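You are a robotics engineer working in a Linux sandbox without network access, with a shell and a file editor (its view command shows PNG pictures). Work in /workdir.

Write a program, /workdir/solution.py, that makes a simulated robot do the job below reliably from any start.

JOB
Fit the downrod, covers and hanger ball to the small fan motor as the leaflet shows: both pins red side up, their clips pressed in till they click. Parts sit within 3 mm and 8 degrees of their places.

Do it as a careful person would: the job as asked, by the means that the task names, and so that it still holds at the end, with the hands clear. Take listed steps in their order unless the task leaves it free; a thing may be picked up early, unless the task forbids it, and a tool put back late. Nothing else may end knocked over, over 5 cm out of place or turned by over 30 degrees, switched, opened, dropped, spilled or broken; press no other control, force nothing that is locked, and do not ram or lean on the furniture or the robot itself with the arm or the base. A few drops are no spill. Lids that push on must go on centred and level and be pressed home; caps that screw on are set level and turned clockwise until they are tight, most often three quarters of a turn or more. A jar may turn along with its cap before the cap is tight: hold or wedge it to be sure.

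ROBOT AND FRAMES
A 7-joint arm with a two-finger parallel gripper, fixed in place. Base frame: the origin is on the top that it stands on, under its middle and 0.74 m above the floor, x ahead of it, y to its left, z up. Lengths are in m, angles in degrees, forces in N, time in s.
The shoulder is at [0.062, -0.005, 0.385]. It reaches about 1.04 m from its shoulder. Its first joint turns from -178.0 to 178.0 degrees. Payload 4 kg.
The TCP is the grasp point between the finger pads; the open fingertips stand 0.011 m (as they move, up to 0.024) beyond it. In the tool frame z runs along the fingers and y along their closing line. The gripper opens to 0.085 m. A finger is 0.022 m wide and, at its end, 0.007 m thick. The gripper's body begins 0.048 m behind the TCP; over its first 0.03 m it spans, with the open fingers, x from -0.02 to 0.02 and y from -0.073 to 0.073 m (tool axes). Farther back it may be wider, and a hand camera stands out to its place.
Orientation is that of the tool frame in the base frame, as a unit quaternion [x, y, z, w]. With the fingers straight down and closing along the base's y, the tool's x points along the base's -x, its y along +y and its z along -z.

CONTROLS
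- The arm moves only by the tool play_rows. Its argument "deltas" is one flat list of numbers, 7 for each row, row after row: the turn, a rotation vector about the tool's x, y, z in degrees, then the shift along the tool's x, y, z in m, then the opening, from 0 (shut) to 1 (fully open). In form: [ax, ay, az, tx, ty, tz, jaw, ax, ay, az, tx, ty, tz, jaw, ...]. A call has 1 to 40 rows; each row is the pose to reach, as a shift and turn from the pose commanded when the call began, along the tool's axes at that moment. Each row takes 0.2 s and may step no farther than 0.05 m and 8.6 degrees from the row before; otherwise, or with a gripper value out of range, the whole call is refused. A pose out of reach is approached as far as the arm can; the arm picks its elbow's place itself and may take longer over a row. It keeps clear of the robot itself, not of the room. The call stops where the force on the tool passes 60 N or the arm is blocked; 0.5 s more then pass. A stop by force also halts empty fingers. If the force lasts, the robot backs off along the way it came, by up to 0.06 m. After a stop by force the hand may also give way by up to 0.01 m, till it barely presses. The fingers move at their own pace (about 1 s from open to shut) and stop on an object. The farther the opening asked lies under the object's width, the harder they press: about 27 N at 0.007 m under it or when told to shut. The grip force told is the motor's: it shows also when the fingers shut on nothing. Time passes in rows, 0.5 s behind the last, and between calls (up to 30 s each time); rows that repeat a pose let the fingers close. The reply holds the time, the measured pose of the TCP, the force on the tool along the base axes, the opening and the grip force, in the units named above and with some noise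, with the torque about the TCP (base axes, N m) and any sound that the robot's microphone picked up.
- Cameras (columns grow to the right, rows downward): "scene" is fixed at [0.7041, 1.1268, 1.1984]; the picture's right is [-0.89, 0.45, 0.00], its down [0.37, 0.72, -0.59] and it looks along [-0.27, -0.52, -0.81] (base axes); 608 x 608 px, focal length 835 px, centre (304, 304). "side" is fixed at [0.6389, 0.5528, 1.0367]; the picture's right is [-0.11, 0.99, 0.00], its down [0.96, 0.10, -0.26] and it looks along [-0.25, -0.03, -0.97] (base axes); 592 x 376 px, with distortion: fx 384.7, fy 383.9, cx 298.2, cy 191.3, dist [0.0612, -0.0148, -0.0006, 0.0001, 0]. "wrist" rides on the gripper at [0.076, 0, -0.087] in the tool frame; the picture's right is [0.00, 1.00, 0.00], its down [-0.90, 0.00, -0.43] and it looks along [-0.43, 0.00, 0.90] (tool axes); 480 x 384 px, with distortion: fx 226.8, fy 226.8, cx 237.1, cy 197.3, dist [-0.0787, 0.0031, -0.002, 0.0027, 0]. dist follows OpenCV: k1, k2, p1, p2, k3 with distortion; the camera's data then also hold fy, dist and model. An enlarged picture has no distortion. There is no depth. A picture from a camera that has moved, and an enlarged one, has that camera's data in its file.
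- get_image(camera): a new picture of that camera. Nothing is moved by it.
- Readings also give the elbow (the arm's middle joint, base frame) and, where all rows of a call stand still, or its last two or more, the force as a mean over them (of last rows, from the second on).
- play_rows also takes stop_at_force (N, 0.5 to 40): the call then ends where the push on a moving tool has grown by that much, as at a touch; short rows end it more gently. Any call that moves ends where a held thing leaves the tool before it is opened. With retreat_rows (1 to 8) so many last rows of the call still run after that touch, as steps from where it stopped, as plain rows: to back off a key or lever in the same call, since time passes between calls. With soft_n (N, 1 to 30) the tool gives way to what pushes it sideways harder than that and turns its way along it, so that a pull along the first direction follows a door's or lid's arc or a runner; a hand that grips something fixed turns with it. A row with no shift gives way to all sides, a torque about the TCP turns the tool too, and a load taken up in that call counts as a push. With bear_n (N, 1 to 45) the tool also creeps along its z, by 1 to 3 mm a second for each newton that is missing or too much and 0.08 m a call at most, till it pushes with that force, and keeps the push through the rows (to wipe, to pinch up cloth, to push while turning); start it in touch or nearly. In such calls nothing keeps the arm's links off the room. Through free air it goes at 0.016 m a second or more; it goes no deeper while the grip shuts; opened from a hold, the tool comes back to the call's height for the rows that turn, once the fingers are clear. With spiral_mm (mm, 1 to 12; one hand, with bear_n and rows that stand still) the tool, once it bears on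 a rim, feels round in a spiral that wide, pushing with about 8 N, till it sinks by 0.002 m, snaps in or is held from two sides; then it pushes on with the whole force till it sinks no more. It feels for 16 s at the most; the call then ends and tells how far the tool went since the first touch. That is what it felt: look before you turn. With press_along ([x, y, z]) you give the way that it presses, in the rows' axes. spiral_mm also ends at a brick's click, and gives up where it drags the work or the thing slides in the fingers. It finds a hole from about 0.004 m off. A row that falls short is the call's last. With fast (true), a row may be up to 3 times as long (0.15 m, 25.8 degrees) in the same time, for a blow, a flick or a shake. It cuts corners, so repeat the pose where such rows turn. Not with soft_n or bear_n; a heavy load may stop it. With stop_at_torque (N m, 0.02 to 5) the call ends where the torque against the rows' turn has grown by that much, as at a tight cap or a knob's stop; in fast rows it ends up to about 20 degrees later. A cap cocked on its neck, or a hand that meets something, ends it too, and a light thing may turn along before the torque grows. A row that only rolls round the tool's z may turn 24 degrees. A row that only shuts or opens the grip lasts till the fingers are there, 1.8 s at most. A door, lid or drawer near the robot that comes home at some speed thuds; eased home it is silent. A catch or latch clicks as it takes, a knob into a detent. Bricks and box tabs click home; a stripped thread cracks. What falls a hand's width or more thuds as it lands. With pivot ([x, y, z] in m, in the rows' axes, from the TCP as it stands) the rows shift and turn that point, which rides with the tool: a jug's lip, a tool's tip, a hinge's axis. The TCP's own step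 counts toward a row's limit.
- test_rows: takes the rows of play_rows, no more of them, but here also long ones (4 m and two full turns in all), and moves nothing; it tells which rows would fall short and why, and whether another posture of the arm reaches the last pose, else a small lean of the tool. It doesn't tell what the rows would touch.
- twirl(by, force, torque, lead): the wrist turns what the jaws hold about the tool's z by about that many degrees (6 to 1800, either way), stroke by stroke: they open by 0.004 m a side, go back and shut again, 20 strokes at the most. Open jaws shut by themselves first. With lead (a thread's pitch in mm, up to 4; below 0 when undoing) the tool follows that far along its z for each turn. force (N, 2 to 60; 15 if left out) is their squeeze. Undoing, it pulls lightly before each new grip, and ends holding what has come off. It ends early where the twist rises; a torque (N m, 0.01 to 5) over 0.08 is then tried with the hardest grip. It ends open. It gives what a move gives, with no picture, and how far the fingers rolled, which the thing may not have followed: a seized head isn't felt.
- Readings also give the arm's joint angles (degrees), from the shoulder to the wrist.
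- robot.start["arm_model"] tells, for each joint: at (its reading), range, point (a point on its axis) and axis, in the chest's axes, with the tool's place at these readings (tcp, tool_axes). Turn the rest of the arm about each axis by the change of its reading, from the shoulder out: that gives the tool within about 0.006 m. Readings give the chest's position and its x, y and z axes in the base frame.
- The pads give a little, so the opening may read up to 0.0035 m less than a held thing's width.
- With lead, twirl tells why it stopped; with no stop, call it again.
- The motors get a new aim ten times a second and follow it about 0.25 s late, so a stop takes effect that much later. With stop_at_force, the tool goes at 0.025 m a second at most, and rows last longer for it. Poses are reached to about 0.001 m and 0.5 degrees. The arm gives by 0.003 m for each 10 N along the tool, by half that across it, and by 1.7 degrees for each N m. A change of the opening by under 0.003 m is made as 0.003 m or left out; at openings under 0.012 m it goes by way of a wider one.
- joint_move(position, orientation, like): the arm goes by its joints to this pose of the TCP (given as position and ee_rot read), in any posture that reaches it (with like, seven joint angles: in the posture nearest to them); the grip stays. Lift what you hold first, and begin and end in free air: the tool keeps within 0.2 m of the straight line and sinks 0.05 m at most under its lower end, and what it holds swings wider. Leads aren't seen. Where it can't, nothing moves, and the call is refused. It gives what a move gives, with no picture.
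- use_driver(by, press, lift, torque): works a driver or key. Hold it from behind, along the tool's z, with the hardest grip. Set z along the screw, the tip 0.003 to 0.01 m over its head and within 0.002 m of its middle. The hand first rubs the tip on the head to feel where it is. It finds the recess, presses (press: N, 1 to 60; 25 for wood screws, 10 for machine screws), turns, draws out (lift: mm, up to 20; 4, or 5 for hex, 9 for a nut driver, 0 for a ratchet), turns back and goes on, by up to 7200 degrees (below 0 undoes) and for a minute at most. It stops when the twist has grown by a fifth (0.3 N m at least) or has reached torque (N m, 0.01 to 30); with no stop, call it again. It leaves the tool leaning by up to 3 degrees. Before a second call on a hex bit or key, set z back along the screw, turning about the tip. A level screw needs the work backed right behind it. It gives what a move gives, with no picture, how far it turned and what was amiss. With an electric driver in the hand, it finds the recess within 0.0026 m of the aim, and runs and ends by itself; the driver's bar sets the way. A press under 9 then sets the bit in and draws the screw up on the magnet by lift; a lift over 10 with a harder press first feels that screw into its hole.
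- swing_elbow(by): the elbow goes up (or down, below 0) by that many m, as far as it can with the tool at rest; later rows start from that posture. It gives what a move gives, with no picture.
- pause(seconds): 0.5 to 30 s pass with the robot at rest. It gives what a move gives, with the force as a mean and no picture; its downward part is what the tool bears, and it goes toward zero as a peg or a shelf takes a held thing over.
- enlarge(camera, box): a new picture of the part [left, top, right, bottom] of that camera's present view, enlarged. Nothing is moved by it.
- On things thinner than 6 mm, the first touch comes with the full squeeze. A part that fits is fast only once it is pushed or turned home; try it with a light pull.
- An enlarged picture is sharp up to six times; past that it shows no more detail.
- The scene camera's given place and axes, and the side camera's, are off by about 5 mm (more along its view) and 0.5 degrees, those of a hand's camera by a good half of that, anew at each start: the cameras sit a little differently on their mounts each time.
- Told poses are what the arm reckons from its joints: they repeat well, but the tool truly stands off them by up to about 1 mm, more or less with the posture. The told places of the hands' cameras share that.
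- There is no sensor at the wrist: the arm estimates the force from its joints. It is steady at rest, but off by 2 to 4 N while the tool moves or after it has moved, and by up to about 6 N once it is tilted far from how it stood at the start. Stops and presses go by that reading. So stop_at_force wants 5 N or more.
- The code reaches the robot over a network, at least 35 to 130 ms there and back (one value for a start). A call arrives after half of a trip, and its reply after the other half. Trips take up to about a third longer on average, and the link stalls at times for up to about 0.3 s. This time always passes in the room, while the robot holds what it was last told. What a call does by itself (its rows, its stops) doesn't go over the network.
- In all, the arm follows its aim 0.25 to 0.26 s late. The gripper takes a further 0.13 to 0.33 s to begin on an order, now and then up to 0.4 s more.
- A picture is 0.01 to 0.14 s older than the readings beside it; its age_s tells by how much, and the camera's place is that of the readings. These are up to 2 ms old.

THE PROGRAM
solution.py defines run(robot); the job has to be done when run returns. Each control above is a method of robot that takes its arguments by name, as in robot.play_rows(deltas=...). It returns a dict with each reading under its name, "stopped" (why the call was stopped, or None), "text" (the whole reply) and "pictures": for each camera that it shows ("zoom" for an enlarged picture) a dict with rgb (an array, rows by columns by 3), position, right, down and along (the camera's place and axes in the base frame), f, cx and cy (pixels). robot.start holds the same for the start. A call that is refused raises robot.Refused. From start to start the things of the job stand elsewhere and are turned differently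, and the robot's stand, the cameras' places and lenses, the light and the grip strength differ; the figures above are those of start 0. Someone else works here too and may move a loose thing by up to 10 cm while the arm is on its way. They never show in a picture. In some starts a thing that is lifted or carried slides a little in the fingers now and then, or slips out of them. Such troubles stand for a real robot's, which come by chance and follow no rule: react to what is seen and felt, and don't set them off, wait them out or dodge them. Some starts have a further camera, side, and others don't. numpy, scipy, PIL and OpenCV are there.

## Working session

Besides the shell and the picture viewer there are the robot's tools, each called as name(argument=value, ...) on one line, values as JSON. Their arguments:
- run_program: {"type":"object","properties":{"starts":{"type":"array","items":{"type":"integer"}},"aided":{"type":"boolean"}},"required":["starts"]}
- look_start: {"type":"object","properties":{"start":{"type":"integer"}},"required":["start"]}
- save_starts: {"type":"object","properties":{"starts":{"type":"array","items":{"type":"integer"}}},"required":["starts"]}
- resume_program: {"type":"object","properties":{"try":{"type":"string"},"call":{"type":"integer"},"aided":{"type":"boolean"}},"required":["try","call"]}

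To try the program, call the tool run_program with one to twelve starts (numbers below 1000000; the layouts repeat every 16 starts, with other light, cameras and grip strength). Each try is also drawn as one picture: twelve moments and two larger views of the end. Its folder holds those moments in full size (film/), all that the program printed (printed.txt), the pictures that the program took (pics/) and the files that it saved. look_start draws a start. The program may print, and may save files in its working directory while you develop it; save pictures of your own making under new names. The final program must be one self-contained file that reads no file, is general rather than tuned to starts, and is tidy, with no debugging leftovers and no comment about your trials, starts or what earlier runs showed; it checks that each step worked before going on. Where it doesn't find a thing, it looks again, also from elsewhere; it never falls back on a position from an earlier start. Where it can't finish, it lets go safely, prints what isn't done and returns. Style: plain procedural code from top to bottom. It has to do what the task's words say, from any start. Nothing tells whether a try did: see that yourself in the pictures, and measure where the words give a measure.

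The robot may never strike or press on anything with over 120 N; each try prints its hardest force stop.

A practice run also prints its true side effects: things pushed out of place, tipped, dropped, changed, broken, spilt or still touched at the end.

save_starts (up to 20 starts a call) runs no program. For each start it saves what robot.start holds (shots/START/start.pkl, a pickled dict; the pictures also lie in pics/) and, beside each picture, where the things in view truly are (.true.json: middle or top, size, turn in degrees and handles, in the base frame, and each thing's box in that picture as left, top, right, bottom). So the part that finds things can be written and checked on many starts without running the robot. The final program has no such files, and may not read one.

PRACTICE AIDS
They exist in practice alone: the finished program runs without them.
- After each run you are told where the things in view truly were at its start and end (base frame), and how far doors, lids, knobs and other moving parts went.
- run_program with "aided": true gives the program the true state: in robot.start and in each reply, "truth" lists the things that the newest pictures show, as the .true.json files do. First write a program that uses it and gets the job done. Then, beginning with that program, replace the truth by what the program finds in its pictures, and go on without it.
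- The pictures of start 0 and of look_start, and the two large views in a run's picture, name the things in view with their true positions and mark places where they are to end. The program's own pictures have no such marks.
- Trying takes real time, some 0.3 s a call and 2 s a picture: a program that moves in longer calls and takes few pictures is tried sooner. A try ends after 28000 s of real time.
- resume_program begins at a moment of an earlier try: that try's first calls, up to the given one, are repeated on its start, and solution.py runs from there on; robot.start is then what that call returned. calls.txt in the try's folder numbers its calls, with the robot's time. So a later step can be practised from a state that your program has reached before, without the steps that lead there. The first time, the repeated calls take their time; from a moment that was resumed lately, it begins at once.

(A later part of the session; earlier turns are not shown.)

```bash
cd /workdir; ls; wc -l src/*.py
```

```text
__pycache__
build.sh
core.py
dev.py
e1.py
edit.py
lg.py
lib0.py
mont.py
ov.py
pics
resume.txt
runs
shots
sl.sh
solution.py
src
src_015
src_016
src_017
src_019
src_025
src_026
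src_027
src_029
src_030
src_031
src_032
src_033
src_v1
src_v2
start0
stress.json
sv.py
t
tab.py
v
   108 src/a_head.py
   136 src/b_shapes.py
    88 src/b_shapes2.py
   283 src/c_vision.py
   422 src/d_arm.py
   275 src/e_plan.py
    93 src/f_kit.py
   250 src/g_find.py
   897 src/h_fit.py
  2552 total
```

```bash
cd /workdir; cat src/h_fit.py
```

```text
# ---------------------------------------------------------------- places on the motor

# In the leaflet's order: what each part goes on, and its seat in that part's frame.
SEATS = {"rod": ("motor", (0, 0, 91)), "lower pin": ("motor", (SLEEVE, 0, LOWER_HOLE)),
         "lower clip": ("lower pin", -PIN_HOLE * X - CLIP_PIVOT), "cover": ("rod", (0, 0, -9)), "ring": ("cover", (0, 0, 62)),
         "canopy": ("cover", (0, 0, 72)), "ball": ("rod", (0, 0, 104)), "upper pin": ("ball", (SLEEVE, 0, BALL_HOLE)),
         "upper clip": ("upper pin", -PIN_HOLE * X - CLIP_PIVOT)}
# Parts that are lined up with the motor however their hosts have turned, and the point of the host that they go by.
SQUARE_WITH_MOTOR = {"ball": (0, 0, 136), "upper pin": (0, 0, BALL_HOLE),
                     "lower clip": (-PIN_HOLE, 0, 0), "upper clip": (-PIN_HOLE, 0, 0)}
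# How far from its seat a part is halted to be lined up, and from where on it has entered its way there.
HALTS = dict(rod=(62, 46, 40, 35), pin=(58, 51, 48.5, 46), clip=(24, 21, 18, 15.3), cover=(185, 168, 163, 112),
             ring=(120, 104, 36, 30), canopy=(110, 94, 24, 19), ball=(72, 60, 55, 51))
ENTRY = dict(rod=32, pin=42, clip=12, cover=160, ring=99, canopy=89, ball=48)
# The point of a part to look at while it is fitted, and how much round it.
FOCUS = dict(rod=((0, 0, 10), 110), pin=((-30, 0, 0), 90), clip=((0, 3, 12), 55), cover=((0, 0, 45), 150),
             ring=((0, 0, 0), 100), canopy=((0, 0, 20), 150), ball=((0, 0, 15), 100))
# How far a fitted part may have shifted since it was last seen.
PLAY = dict(rod=(0.2, 0.2, 0.2, 0.6, 0.6, 1), pin=(0.8, 0.3, 0.3, 2.5, 0.6, 0.6), clip=(1, 1, 1.5, 3, 3, 4),
            cover=(0.6, 0.6, 0.5, 0.6, 0.6, 1), ring=(0.6, 0.6, 1, 1, 1, 1), canopy=(0.8, 0.8, 1, 1, 1, 1),
            ball=(0.8, 0.8, 0.3, 0.5, 0.5, 0.7))
IN_THE_FINGERS = np.array([1.5, 0.4, 1.5, 1.5, 3, 1.5])


def way_out(name):
    """The direction, in the part's frame, from which it is pushed to its seat."""
    return X if kind(name) == "pin" else Z


def seat_of(name, short=0.0):
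    """Where a part is to end, or so far short of that."""
    host, place = SEATS[name]
    T = things[host]["T"]
    if name in SQUARE_WITH_MOTOR:
        point, motor = SQUARE_WITH_MOTOR[name], things["motor"]["T"]
        T = shift(carry(T, point) - carry(motor, point)) @ motor
    return T @ shift(place + short * way_out(name))


def off_seat(name):
    return inverse(seat_of(name)) @ pose_of(name)


def misfit(name):
    """How far a part is short of its seat, how far beside the way to it, and by how much it is turned."""
    D = off_seat(name)
    short = float(D[:3, 3] @ way_out(name))
    angle = angle_between(D[:3, 2], Z) if things[name]["shape"].get("plain") else apart(D, np.eye(4))[1]
    return short, float(np.linalg.norm(D[:3, 3] - short * way_out(name))), angle


def roll_of(name):
    """How far a pin or a clip is turned about the pin's axis."""
    return heading(off_seat(name)[1:3, 1])


def yaw_of(name):
    """How far a part is turned about the vertical."""
    return heading(off_seat(name)[:3, 0])


def is_seated(name):
    short, beside, angle = misfit(name)
    return np.hypot(short, beside) < 2.5 and angle < (4 if name in ("rod", "ball") else 6)


def is_entered(name):
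    """Whether the part is so far on its way that it can only be moved along it."""
    short, beside, _ = misfit(name)
    return -10 < short < ENTRY[kind(name)] and beside < 12


def lies_in_hole(name):
    """Whether this is a pin so far in that it can only slide and roll."""
    return kind(name) == "pin" and is_entered(name) and misfit(name)[0] < 30


def stands_in_pin(name):
    """Whether this is a clip that has been let go with its leg in the pin's hole, however the pin has rolled."""
    if kind(name) != "clip" or things[name]["held"] or things[name].get("lost"):
        return False
    *aside, along = carry(inverse(off_seat(name)), CLIP_PIVOT)
    return np.hypot(*aside) < 4 and 3 < along < 14


def stands_askew(name):
    """Whether a clip is out of line with its pin, and it is still worth trying to square it. Once clicked it can't turn."""
    thing = things[name]
    if not stands_in_pin(name) or "clicked" in thing:
        return False
    return thing.get("upset") or angle_between(off_seat(name)[:3, 0], X) > 5.5 + thing.get("squared", 0)


def needs_pin_set(name):
    """Whether the pin has to be set right for this clip: it is not home, or it has rolled aside with the clip.

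    The lower pin is out of sight later on, so it is left with the least roll."""
    thing, pin = things[name], SEATS[name][0]
    if not stands_in_pin(name):
        return not is_done(pin)
    most = 20 if "clicked" not in thing else 2.5 if pin == "lower pin" else 5.5
    return (misfit(pin)[0] > 2 or abs(roll_of(name)) > most) and thing.get("righted", 0) < 3


def is_done(name):
    thing = things[name]
    return not thing["held"] and not thing.get("lost") and ("clicked" in thing if kind(name) == "clip" else is_seated(name))


# ---------------------------------------------------------------- watching the part at hand

def hosts_of(name):
    """The fitted parts to measure along with this one, each allowed its play, and the motor if it is near."""
    host = SEATS[name][0]
    free = [n for n in (host, "ball" if name == "upper clip" else "rod") if n not in ("motor", name)]
    for n in free:
        doubt(things[n], PLAY[kind(n)])
    return list(dict.fromkeys(free)), ["motor"] if name in ("rod", "lower pin", "lower clip", "cover") else []


def doubt_grip(body, way, spread):
    return doubt(body, spread, inverse(body["T"]) @ shift(way["pinch"]))


def rolled_guesses(name):
    """Ways in which a pin may lie in its hole."""
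    thing, short = things[name], misfit(name)[0]
    frame = inverse(tool_now()) if thing["held"] else np.eye(4)
    poses = [frame @ seat_of(name, s) @ turn(X, roll) for s in {0, 6, 3 * round(short / 3)} for roll in range(0, 360, 15)]
    return [doubt(dict(T=T, shape=thing["shape"], held=thing["held"]), [3, 0.5, 0.5, 8, 1, 1]) for T in poses]


def standing_guesses(name, rolls):
    """Ways in which a clip may stand in its pin's hole. Its straight leg alone would pass for a clip seen edge-on."""
    yaws, play = ((0,), 3) if "clicked" in things[name] else (range(-30, 31, 15), 10)
    poses = [seat_of(name, 0.5) @ turned_about(turn(Z, yaw), CLIP_PIVOT, turn(X, roll)) for roll in rolls for yaw in yaws]
    return [doubt(dict(things[name], T=T), [1, 1, 1, 8, 3, play], shift(CLIP_PIVOT)) for T in poses]


def slid_guesses(name):
    """Ways in which the held part may have slid down or swung between the pads, or been squared up by them."""
    thing = things[name]
    pinch, down, starts = thing["way"]["pinch"], unit(-tool_now()[2, :3] * [1, 0, 1]), [thing["T"]]
    if kind(name) == "pin":
        face = max((side * thing["T"][:3, k] for k in (1, 2) for side in (1, -1)), key=lambda normal: normal[1])
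        squared = turned_about(thing["T"], pinch, aligning(face, Y))
        starts = [squared, thing["T"]] if angle_between(face, Y) > 4 else [squared]
    poses = [shift(length * down) @ turned_about(T, pinch, turn(Y, angle))
             for T, angle, length in product(starts, range(-36, 37, 9), (0, 5, 10, 15))]
    return [doubt_grip(dict(T=T, shape=thing["shape"], held=True), thing["way"], 2 * IN_THE_FINGERS) for T in poses]


def finds_it_slid(name, gain):
    """Looks whether quite another pose of the held part agrees better by so much, and if so takes note of that."""
    thing = things[name]
    views = both_cameras(middle_of(name), frame_size(thing["shape"]) + 30)
    before = best_fit(views, [thing], [thing], bystanders(), (0,))[0]
    quality, _, body = likeliest(views, name, rolled_guesses(name) if lies_in_hole(name) else slid_guesses(name))
    if quality < max(SEEN, before + gain):
        return False
    thing.update(T=body["T"], anchor=body["T"], quality=0.0)
    return True


def sees_load(name, free=(), fixed=(), wider=0.0):
    """Measures how the held part sits in the fingers, together with the given things. Returns whether it is seen.

    The wrist camera alone tells little of a part's place between the pads: it only corrects what both cameras saw last."""
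    thing, (point, size) = things[name], FOCUS[kind(name)]
    free_pin = kind(name) == "pin" and not is_entered(name)
    for again in (True, False):
        views = both_cameras(carry(pose_of(name), point), size + wider)
        wrist, scene = (share_in_sight(view, name) for view in views)
        if wrist + scene < 0.2:
            return True
        from_both = scene > (0.35 if free_pin else 0.2)
        slack = 1.0 if from_both else 0.1 if free_pin or kind(name) == "clip" else 0.4
        thing["T"] = thing["T" if from_both else "anchor"]
        doubt_grip(thing, thing["way"], IN_THE_FINGERS * [slack, 1, slack, 1, slack, 1])
        quality = observe(views, [name, *free], fixed)
        edge_on = kind(name) == "clip" and not from_both
        gain = 0.1 if free_pin and not from_both else 0.04
        if quality > max(0.7, thing["quality"] - 0.07) or edge_on or not (again and finds_it_slid(name, gain)):
            break
    thing.update(quality=quality, anchor=thing["T" if from_both else "anchor"])
    return quality > SEEN


def look_at_load(name, wider=0.0):
    """Measures the held part against what it is to go on."""
    if not sees_load(name, *hosts_of(name), wider):
        raise Trouble(f"the {name} is not seen in the fingers")


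def has_slid(name):
    """Whether the part sits in the fingers too differently from the grip that was planned."""
    way = things[name]["way"]
    distance, angle = apart(*(T @ shift(way["pinch"]) for T in (way["T"], inverse(things[name]["T"]))))
    return distance > 3 or angle > 6


def follow_motor():
    """Measures whether the motor has slid on the board, by the lowest part that shows, and moves all on it along."""
    stack = ["motor"] + [n for n in SEATS if is_entered(n) and not things[n]["held"] and not things[n].get("lost")]
    lead, height = ("ball", 220) if "ball" in stack else ("rod", 215) if "cover" in stack else ("motor", 105)
    before = doubt_resting(things[lead], [2, 2, 0.02, 0.01, 0.01, 0.7 if lead == "motor" else 0.05])["T"]
    observe(both_cameras(carry(things["motor"]["T"], height * Z), 90), [lead])
    slid = things[lead]["T"] @ inverse(before)
    for name in stack:
        things[name]["T"] = slid @ (before if name == lead else things[name]["T"])


def sees_in_place(name):
    """Measures a part that rests on the motor against what it rests on. Returns whether it is seen."""
    thing, spread = things[name], 3 * np.array(PLAY[kind(name)])
    views = both_cameras(middle_of(name), frame_size(thing["shape"]) + 25)
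    if lies_in_hole(name) and (before := best_fit(views, [doubt(thing, spread)], [thing], bystanders(), (0,))[0]) < 0.75:
        quality, _, body = likeliest(views, name, rolled_guesses(name))
        if quality > before + 0.06:
            thing["T"] = body["T"]
    free, fixed = hosts_of(name)
    doubt(thing, spread)
    thing["quality"] = observe(views, [name, *free], fixed)
    return thing["quality"] > SEEN


def sees_standing(name, views):
    """Measures how a clip stands in its pin, which is also the best measure of the pin's roll. Returns whether it does."""
    thing, pin = things[name], SEATS[name][0]
    quality, _, body = likeliest(views, name, standing_guesses(name, range(-12, 13, 6)))
    if quality < 0.8:
        quality, _, body = likeliest(views, name, standing_guesses(name, range(-110, 111, 10)))
    thing.update(T=body["T"], lost=quality < 0.7)
    if not stands_in_pin(name):
        return False
    things[pin].update(T=things[pin]["T"] @ turn(X, roll_of(name) - roll_of(pin) + (0 if "clicked" in thing else 5)), lost=False)
    free, fixed = hosts_of(name)
    doubt(thing, PLAY["clip"], shift(CLIP_PIVOT))
    thing["quality"] = observe(views, [name, *free], fixed)
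    return stands_in_pin(name)


def look_at_resting(name):
    thing = things[name]
    if is_entered(name):
        sees_in_place(name)
    else:
        tilt = 4 if kind(name) == "pin" else 2
        doubt_resting(thing, [1, 1, 0.7, 2, 2, 2] if kind(name) == "clip" else [2, 2, 1, tilt, tilt, 3])
        thing["quality"] = observe(both_cameras(middle_of(name), frame_size(thing["shape"])), [name])
    if thing["quality"] < SEEN:
        thing["lost"] = True
        raise Trouble(f"the {name} is not seen where it was")


def inspect_pin(name):
    """Looks down on a pin in its hole for how far it is in and where its red face points."""
    look_from(carry(things[name]["T"], 5.5 * X), heading(seat_of(name)[:3, 0]), 0, 200)
    follow_motor()
    quality, _, body = likeliest(both_cameras(middle_of(name), 110), name, rolled_guesses(name))
    things[name].update(T=body["T"], lost=quality < SEEN)


def inspect_clip(name):
    """Looks at a clip that should stand in its pin: face-on and, if that leaves open how it is turned, from the side.

    One that has clicked can't have left its pin, nor that its hole."""
    (pin, place), clicked, views = SEATS[name], "clicked" in things[name], []
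    for azimuth, lean in (0, 25), (65, 15), (-65, 15):
        look_from(carry(seat_of(name), 20 * Z), heading(-seat_of(name)[:3, 0]) + azimuth, lean, 190)
        follow_motor()
        views = both_cameras(carry(seat_of(name), 18 * Z), 100) + views
        if sees_standing(name, views) and (clicked or len(views) > 2 or share_in_sight(views[1], name) > 0.4):
            return
    things[name]["lost"] = True
    inspect_pin(pin)
    things[pin]["lost"] &= not clicked
    things[name].update(T=things[pin]["T"] @ shift(place), lost=not clicked)


def look_at_fitted(name):
    """Measures a part that has been let go on the motor, if need be from other sides; if it is not there, it is lost."""
    thing, short = things[name], misfit(name)[0]
    sunk = shift(-short * seat_of(name)[:3, 2]) @ thing["T"]
    guesses = [thing["T"]] if kind(name) == "pin" or short < 1 else [sunk, thing["T"]]
    for azimuth in (None, 0, 90, -90):
        if azimuth is not None:
            look_from(middle_of(name), outward(middle_of(name)) + azimuth, -5, 260)
        for thing["T"] in guesses:
            thing["lost"] = not sees_in_place(name)
            if not thing["lost"]:
                return
    if lies_in_hole(name):
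        inspect_pin(name)


# ---------------------------------------------------------------- taking and laying down

def steer(name, pose, **how):
    """Moves the held part from where it is seen to be to the pose."""
    return glide(pose @ inverse(pose_of(name)) @ rig["aim"], **how)


def withdraw(distance=50.0):
    """Takes the open hand away by the clearest of a few straight ways."""
    back, closing = -rig["aim"][:3, 2], rig["aim"][:3, 1]

    def room(way):
        poses = [shift(way * h) @ tool_now() for h in (3, 7, 12, 20, 30, distance)]
        return sum(min(hand_room(T, rig["width"], ["table"]), 4) for T in poses) - 100 * (not in_reach(poses[-1], 3))
< truncated lines 311-538 >
..., pace=1.5):
    """Pushes the held part on till it is so far short of its seat. Returns whether it met that force first."""
    way = seat_of(name)[:3, :3] @ way_out(name)
    return glide(shift(way * (short - misfit(name)[0])) @ rig["aim"], pace=pace, stop_at_force=force)


def is_shown(name, tools, joints):
    """Whether the scene camera sees the held part with the tool at the first of these poses, and it can go through them all."""
    points = hand_points(rig["width"])
    if joints is None or not in_reach(tools[0], 3) or any(clearance(carry(T, points)) < 3 for T in steps_through(tools, 8)):
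        return False
    view = dict(make_view(rig["cameras"]["scene"], "scene"), tool=tools[0], links=links(joints, 14))
    return share_in_sight(view, name) > 0.45


def shows_clip(name, stations):
    tools = [seat_of(name) @ shift(station) @ inverse(things[name]["T"]) for station in stations]
    return can_stand(tools[0], 4) and is_shown(name, tools, postures(tools[0], rig["joints"])[0])


def show_pin(name):
    """Where the hand hides the held pin from the scene camera, turns it aside for a look and back again."""
    start, head, back = rig["aim"], pose_of(name)[:3, 3], shift(6 * seat_of(name)[:3, 0])
    for yaw in (0, 25, -25, 40, -40, 55, -55):
        aside = back @ turned_about(start, head, turn(Z, yaw))
        joints = settle_near(aside, rig["joints"])
        if is_shown(name, [aside, start], joints) and not (yaw and beyond_range(joints, 4).any()):
            if yaw:
                glide(aside, pace=3)
                look_at_load(name, wider=30)
                glide(start, pace=3)
            return


def stations_of(name):
    """Where the part is halted on its way in, from its seat.

    A clip is first held where both cameras see it, the ball where it doesn't hide the rod from the wrist camera."""
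    halts, tool = [short * way_out(name) for short in HALTS[kind(name)]], inverse(things[name]["T"])
    if name == "ball":
        beside = halts[0] - 45 * unit(tool[:3, 0] * [1, 1, 0])
        return [beside, *halts] if can_stand(seat_of(name) @ shift(beside) @ tool, 10) else halts
    if kind(name) != "clip":
        return halts
    beside = np.array([-30.0, 0, 44])
    farther = (0, 0, 40), (-40, 0, 0), (-30, -40, 40), (-40, 0, 60), (-80, -40, 40)
    ways = [[beside]] + [[beside + step, beside] for step in farther]
    return next((way for way in ways if shows_clip(name, way)), ways[0]) + halts


def bring_in(name):
    """Carries the held part to its way in and along that till it is about to enter. Returns False if it slides on the way."""
    stations = stations_of(name)
    travel(seat_of(name) @ shift(stations[0]) @ inverse(things[name]["T"]))
    follow_motor()
    if kind(name) == "pin":
        show_pin(name)
    for here, onward in zip(stations, stations[1:]):
        look_at_load(name, wider=2 * np.linalg.norm(np.cross(here, way_out(name))))
        if has_slid(name) and not is_entered(name):
            return False
        if steer(name, seat_of(name) @ shift(onward), pace=3, stop_at_force=8):
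            break
    return True


def roll_by(pin, degrees):
    """Turns the hand about the axis of the pin's hole."""
    head, axis, angles = pose_of(pin)[:3, 3], seat_of(pin)[:3, 0], np.linspace(0, degrees, 2 + int(abs(degrees) / 10))[1:]
    glide(*[turned_about(rig["aim"], head, turn(axis, angle)) for angle in angles], pace=1, stop_at_force=8)


def roll_upright(name):
    """Rolls the held pin in its hole till it stands as this grip is to leave it."""
    for _ in range(4):
        look_at_load(name)
        roll = roll_of(name) - things[name]["way"]["roll"]
        if abs(roll) < 1.5:
            return
        roll_by(name, -np.clip(0.95 * roll, -90, 90))


def slide_home(name):
    """Pushes the part to its seat; where it catches on an edge, eases it back and tries a little to the side.

    A pin goes in short strokes, since one that has caught pushes the motor along."""
    end, caught, tries, stood = things[name]["way"]["short"], np.inf, 0, things["motor"]["T"]
    length, beyond, slack = (8, 1.2, 2) if kind(name) == "pin" else (200, 0.6, 3.5)
    for _ in range(40):
        left = misfit(name)[0]
        target = max(end - beyond, caught - length / 2 if left > caught else left - length)
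        stopped = push(name, target, min(7 + tries / 2, 10))
        if kind(name) == "pin":
            follow_motor()
        look_at_load(name)
        left = misfit(name)[0]
        blocked = stopped or left > target + slack
        if left < end + slack + (3.5 if blocked else -0.8):
            return
        if blocked:
            push(name, left + (3 if stopped else 5), 15)
            if left < caught - 2:
                if kind(name) != "pin":
                    look_at_load(name)
                    steer(name, seat_of(name, misfit(name)[0]), pace=1, stop_at_force=12)
                line, tries = rig["aim"][:3, 3], 0
            steps, axes = sidesteps(name, 0.5 if kind(name) == "pin" and left < 40 else 0.9), seat_of(name)[:3, :3]
            if tries == len(steps) or apart(stood, things["motor"]["T"])[0] > 15:
                break
            aside = ((line - rig["aim"][:3, 3]) @ axes + steps[tries]) * (1 - way_out(name))
            glide(shift(axes @ aside) @ rig["aim"], pace=1)
            caught, tries = left, tries + 1
    raise Trouble(f"the {name} does not slide home")


def find_hole(name):
    """Sinks the clip's straight leg into the pin's hole."""
    for aside in sidesteps(name, 0.6)[:6]:
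        push(name, min(misfit(name)[0], 5), 6, pace=0.8)
        look_at_load(name)
        short, beside, _ = misfit(name)
        if short < 8 and beside < 2.2:
            return
        if short < 11.5 or abs(roll_of(SEATS[name][0])) > 10:
            break
        push(name, HALTS["clip"][-2], 15)
        look_at_load(name)
        steer(name, seat_of(name, HALTS["clip"][-1]) @ shift(aside), pace=3, stop_at_force=8)
    raise Trouble(f"the {name} does not find the pin's hole")


def press_down(name, line, down, length):
    """Presses a clip in small steps, the tool going through a point and so far beyond it. Returns whether it was heard to snap.

    Under load the arm yields to the side, and under mere fingertips the rod tips away; each step makes up for that."""
    bias, rig["heard"], line = rig["force"], "", line - seat_of(name)[:3, 3]
    for _ in range(50):
        off = seat_of(name)[:3, 3] + line - tool_now()[:3, 3]
        if "snap" in rig["heard"] or np.linalg.norm(rig["force"] - bias) > 33 or -off @ down > length:
            break
        aside = off - down * (off @ down)
        step = 1.2 if held() or np.linalg.norm(aside) < 1.5 else 0.0
        glide(shift(0.85 * aside + step * down) @ rig["aim"], pace=0.7)
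        if not held() and "snap" not in rig["heard"]:
            follow_motor()
    if "snap" in rig["heard"]:
        things[name].update(clicked=True, righted=0)
    return "clicked" in things[name]


def to_hole(name):
    """The level step that would bring a clip's tip to where it belongs, and draw the pin fully home."""
    seat = seat_of(name) @ shift(-max(0.3, misfit(SEATS[name][0])[0]), 0, 0)
    return -seat[:3, :2] @ (inverse(seat) @ pose_of(name))[:2, 3]


def best_reach(name, ways):
    """The best of these ways for the empty hand to come to a clip in its pin; a tight one only if there is no other."""
    goal = goals_for(name, 30)[0]
    for slack in (0, 1, 2, 3):
        for _, way in cheapest(ways, lambda way: way["cost"] + cost_of_fitting(name, dict(way, slack=slack), goal, {}), 8):
            return way
    raise Trouble(f"there is no way to reach the {name}")


def reach_for_clip(name, way, point, last):
    """Brings the empty fingers down to so high over a clip in its pin, lined up on this point of it.

    Returns where the tool would touch it."""
    def on_clip():
        return shift(carry(pose_of(name), point) - carry(seat_of(name), point)) @ seat_of(name) @ way["T"]

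    ready_jaws(way["opening"])
    travel(shift(0, 0, 35) @ on_clip())
    for height, pace in (14, 2), (last, 0.8):
        follow_motor()
        glide(shift(0, 0, height) @ on_clip() @ inverse(tool_now()) @ rig["aim"], pace=pace, stop_at_force=8)
    return on_clip()[:3, 3]


def press_from_above(name):
    """Presses a clip that stands in its pin home with the fingertips, straight towards the pin's axis, or it would topple.

    A narrow gap between them keeps the loop from swivelling, but at the top of the rod it would drag that aside."""
    _, aside, up = carry(off_seat(name), CLIP_TOP) - CLIP_PIVOT
    slant, gap = -heading((up, aside)), 4.5 if name == "lower clip" else 0.0
    way, down = best_reach(name, fingertip_presses(slant, gap)), -(seat_of(name) @ turn(X, slant))[:3, 2]
    snapped = press_down(name, reach_for_clip(name, way, CLIP_PIVOT, 3), down, 7)
    glide(shift(-12 * down) @ rig["tool"], pace=3)
    withdraw(40)
    if not snapped:
        things[name]["upset"] = True
        raise Trouble(f"the {name} did not click")


def square_up(name):
    """Shuts the fingers on the loop of a clip that stands askew in its pin, and turns it into line."""
    thing, yaw = things[name], yaw_of(name)
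    thing.update(squared=thing.get("squared", 0) + 1, upset=False)
    square = best_reach(name, loop_pinches())
    way = best_reach(name, [dict(square, T=turn(Z, a) @ square["T"], cost=20 * abs(a - yaw), yaw=a)
                            for a in np.linspace(yaw, 0, 6)])
    reach_for_clip(name, way, 24 * Z, 0)
    set_jaws(0)
    glide(turned_about(rig["aim"], carry(thing["T"], 24 * Z), turn(Z, -way["yaw"])), pace=1, dwell=3, stop_at_force=8)
    thing.update(T=inverse(tool_now()) @ seat_of(name, misfit(name)[0]), held=True, gripped=rig["width"])
    let_go(name)


def right_pin(name):
    """Takes a clip's pin by its head and sets it right. A clip that stands in it goes along."""
    thing, pin, goes_along = things[name], SEATS[name][0], stands_in_pin(name)
    free_hand()
    before = things[pin]["T"]
    thing["righted"] = thing.get("righted", 0) + goes_along
    fetch(pin)
    fit_held(pin)
    if goes_along:
        thing["T"] = things[pin]["T"] @ inverse(before) @ thing["T"]


def click_home(name):
    """Presses the held clip into its pin and, if that has rolled the pin, rolls it back."""
    pin, centring, down = SEATS[name][0], to_hole(name), -seat_of(name)[:3, 2]
    unloaded, line = shift(centring) @ rig["aim"], tool_now()[:3, 3] + centring
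    press_down(name, line, down, misfit(name)[0] + 4.5)
    glide(shift(down * ((tool_now()[:3, 3] - line) @ down + 0.3)) @ unloaded, pace=1.5)
    off = line - tool_now()[:3, 3]
    glide(shift(off - down * (off @ down)) @ rig["aim"], pace=0.7)
    for _ in range(3):
        if not sees_in_place(pin) or abs(roll_of(pin)) < 3.5:
            break
        roll_by(pin, -np.clip(0.9 * roll_of(pin), -5, 5))


def set_clip(name):
    """Puts the held clip into its pin. It is left standing there if the grip can't press it home, or it slides up the pads."""
    thing = things[name]
    find_hole(name)
    if thing["way"]["short"] == 0:
        click_home(name)
    thing["T"] = inverse(tool_now()) @ seat_of(name, 0 if "clicked" in thing else 1.2)


def fit_held(name):
    """Fits the part that is held, lets go and looks at it. Does nothing more if it slides on its way there."""
    if not is_entered(name):
        if not bring_in(name):
            return
    elif kind(name) == "pin":
        roll_upright(name)
    else:
        look_at_load(name)
        steer(name, seat_of(name, misfit(name)[0] + 0.5), pace=3, stop_at_force=8)
    if kind(name) == "clip":
        set_clip(name)
    else:
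        slide_home(name)
    let_go(name)
    if kind(name) != "clip":
        look_at_fitted(name)


def back_off(name):
    """Gets the hand away from the work. A part that would stay where it is on its way in is left there."""
    if not held():
        return withdraw()
    short, beside, _ = misfit(name)
    if is_entered(name) and dict(clip="clicked" in things[name], pin=short < 22).get(kind(name), True):
        let_go(name)
    elif beside < 12 and short < HALTS[kind(name)][0]:
        push(name, HALTS[kind(name)][0], 15)


def free_hand():
    """Lets go of what is held, if anything: where it is, or else on the board."""
    if held():
        back_off(held())
    if held():
        put_aside(held())


def recover(name):
    """After trouble, backs off and looks at what may have been upset. A clip is kept in the fingers."""
    back_off(held() or name)
    if held() and kind(held()) != "clip":
        put_aside(held())
    if kind(name) != "clip":
        if not held() and is_entered(name):
            look_at_fitted(name)
    elif not held() and np.linalg.norm(off_seat(name)[:3, 3]) < 25:
        inspect_clip(name)
    elif lies_in_hole(SEATS[name][0]):
        inspect_pin(SEATS[name][0])


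def work_on(name):
    """Does what the part, or for a clip its pin, needs next. Returns False if it needs nothing more."""
    if kind(name) == "clip" and needs_pin_set(name):
        right_pin(name)
    elif stands_askew(name):
        square_up(name)
    elif is_done(name):
        return False
    elif stands_in_pin(name):
        press_from_above(name)
    else:
        fetch(name)
        fit_held(name)
    if stands_in_pin(name):
        inspect_clip(name)
    return True


def fit_part(name):
    """Works on the part till it is seen to be fitted; tries anew when something goes wrong."""
    troubled = False
    for _ in range(18):
        try:
            if troubled:
                recover(name)
            troubled = False
            if not work_on(name):
                return
        except Impasse:
            if held() or not is_done(name):
                raise
            return
        except Trouble as trouble:
            print(f"Trying again: {trouble}.")
            troubled = True
    if held() or not is_done(name):
        raise Impasse(f"the {name} could not be fitted")


def survey():
    """Finds the kit, measures the cameras on it and finds the parts."""
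    find_kit()
    calibrate()
    over(230, -50)
    calibrate_scene_camera()
    for name in ("lower clip", "upper clip"):
        things[name] = estimate(holder_poses(name)[0], PLAY["clip"], SHAPES["clip"])
    search(["cover", "canopy", "rod", "ball", "ring", "lower pin", "upper pin"])


def run(robot):
    set_up(robot)
    left = list(SEATS)
    try:
        survey()
        while left:
            fit_part(left[0])
            if not is_seated(name := left.pop(0)):
                print(f"The {name} is in, but does not seem to stand square.")
    except (Trouble, robot.Refused) as trouble:
        print(f"Stopped: {trouble}. Not fitted: {', '.join(left)}.")
    with suppress(Trouble, robot.Refused):
        free_hand()
        glide(raised(rig["aim"], 60), stop_at_force=15)
```

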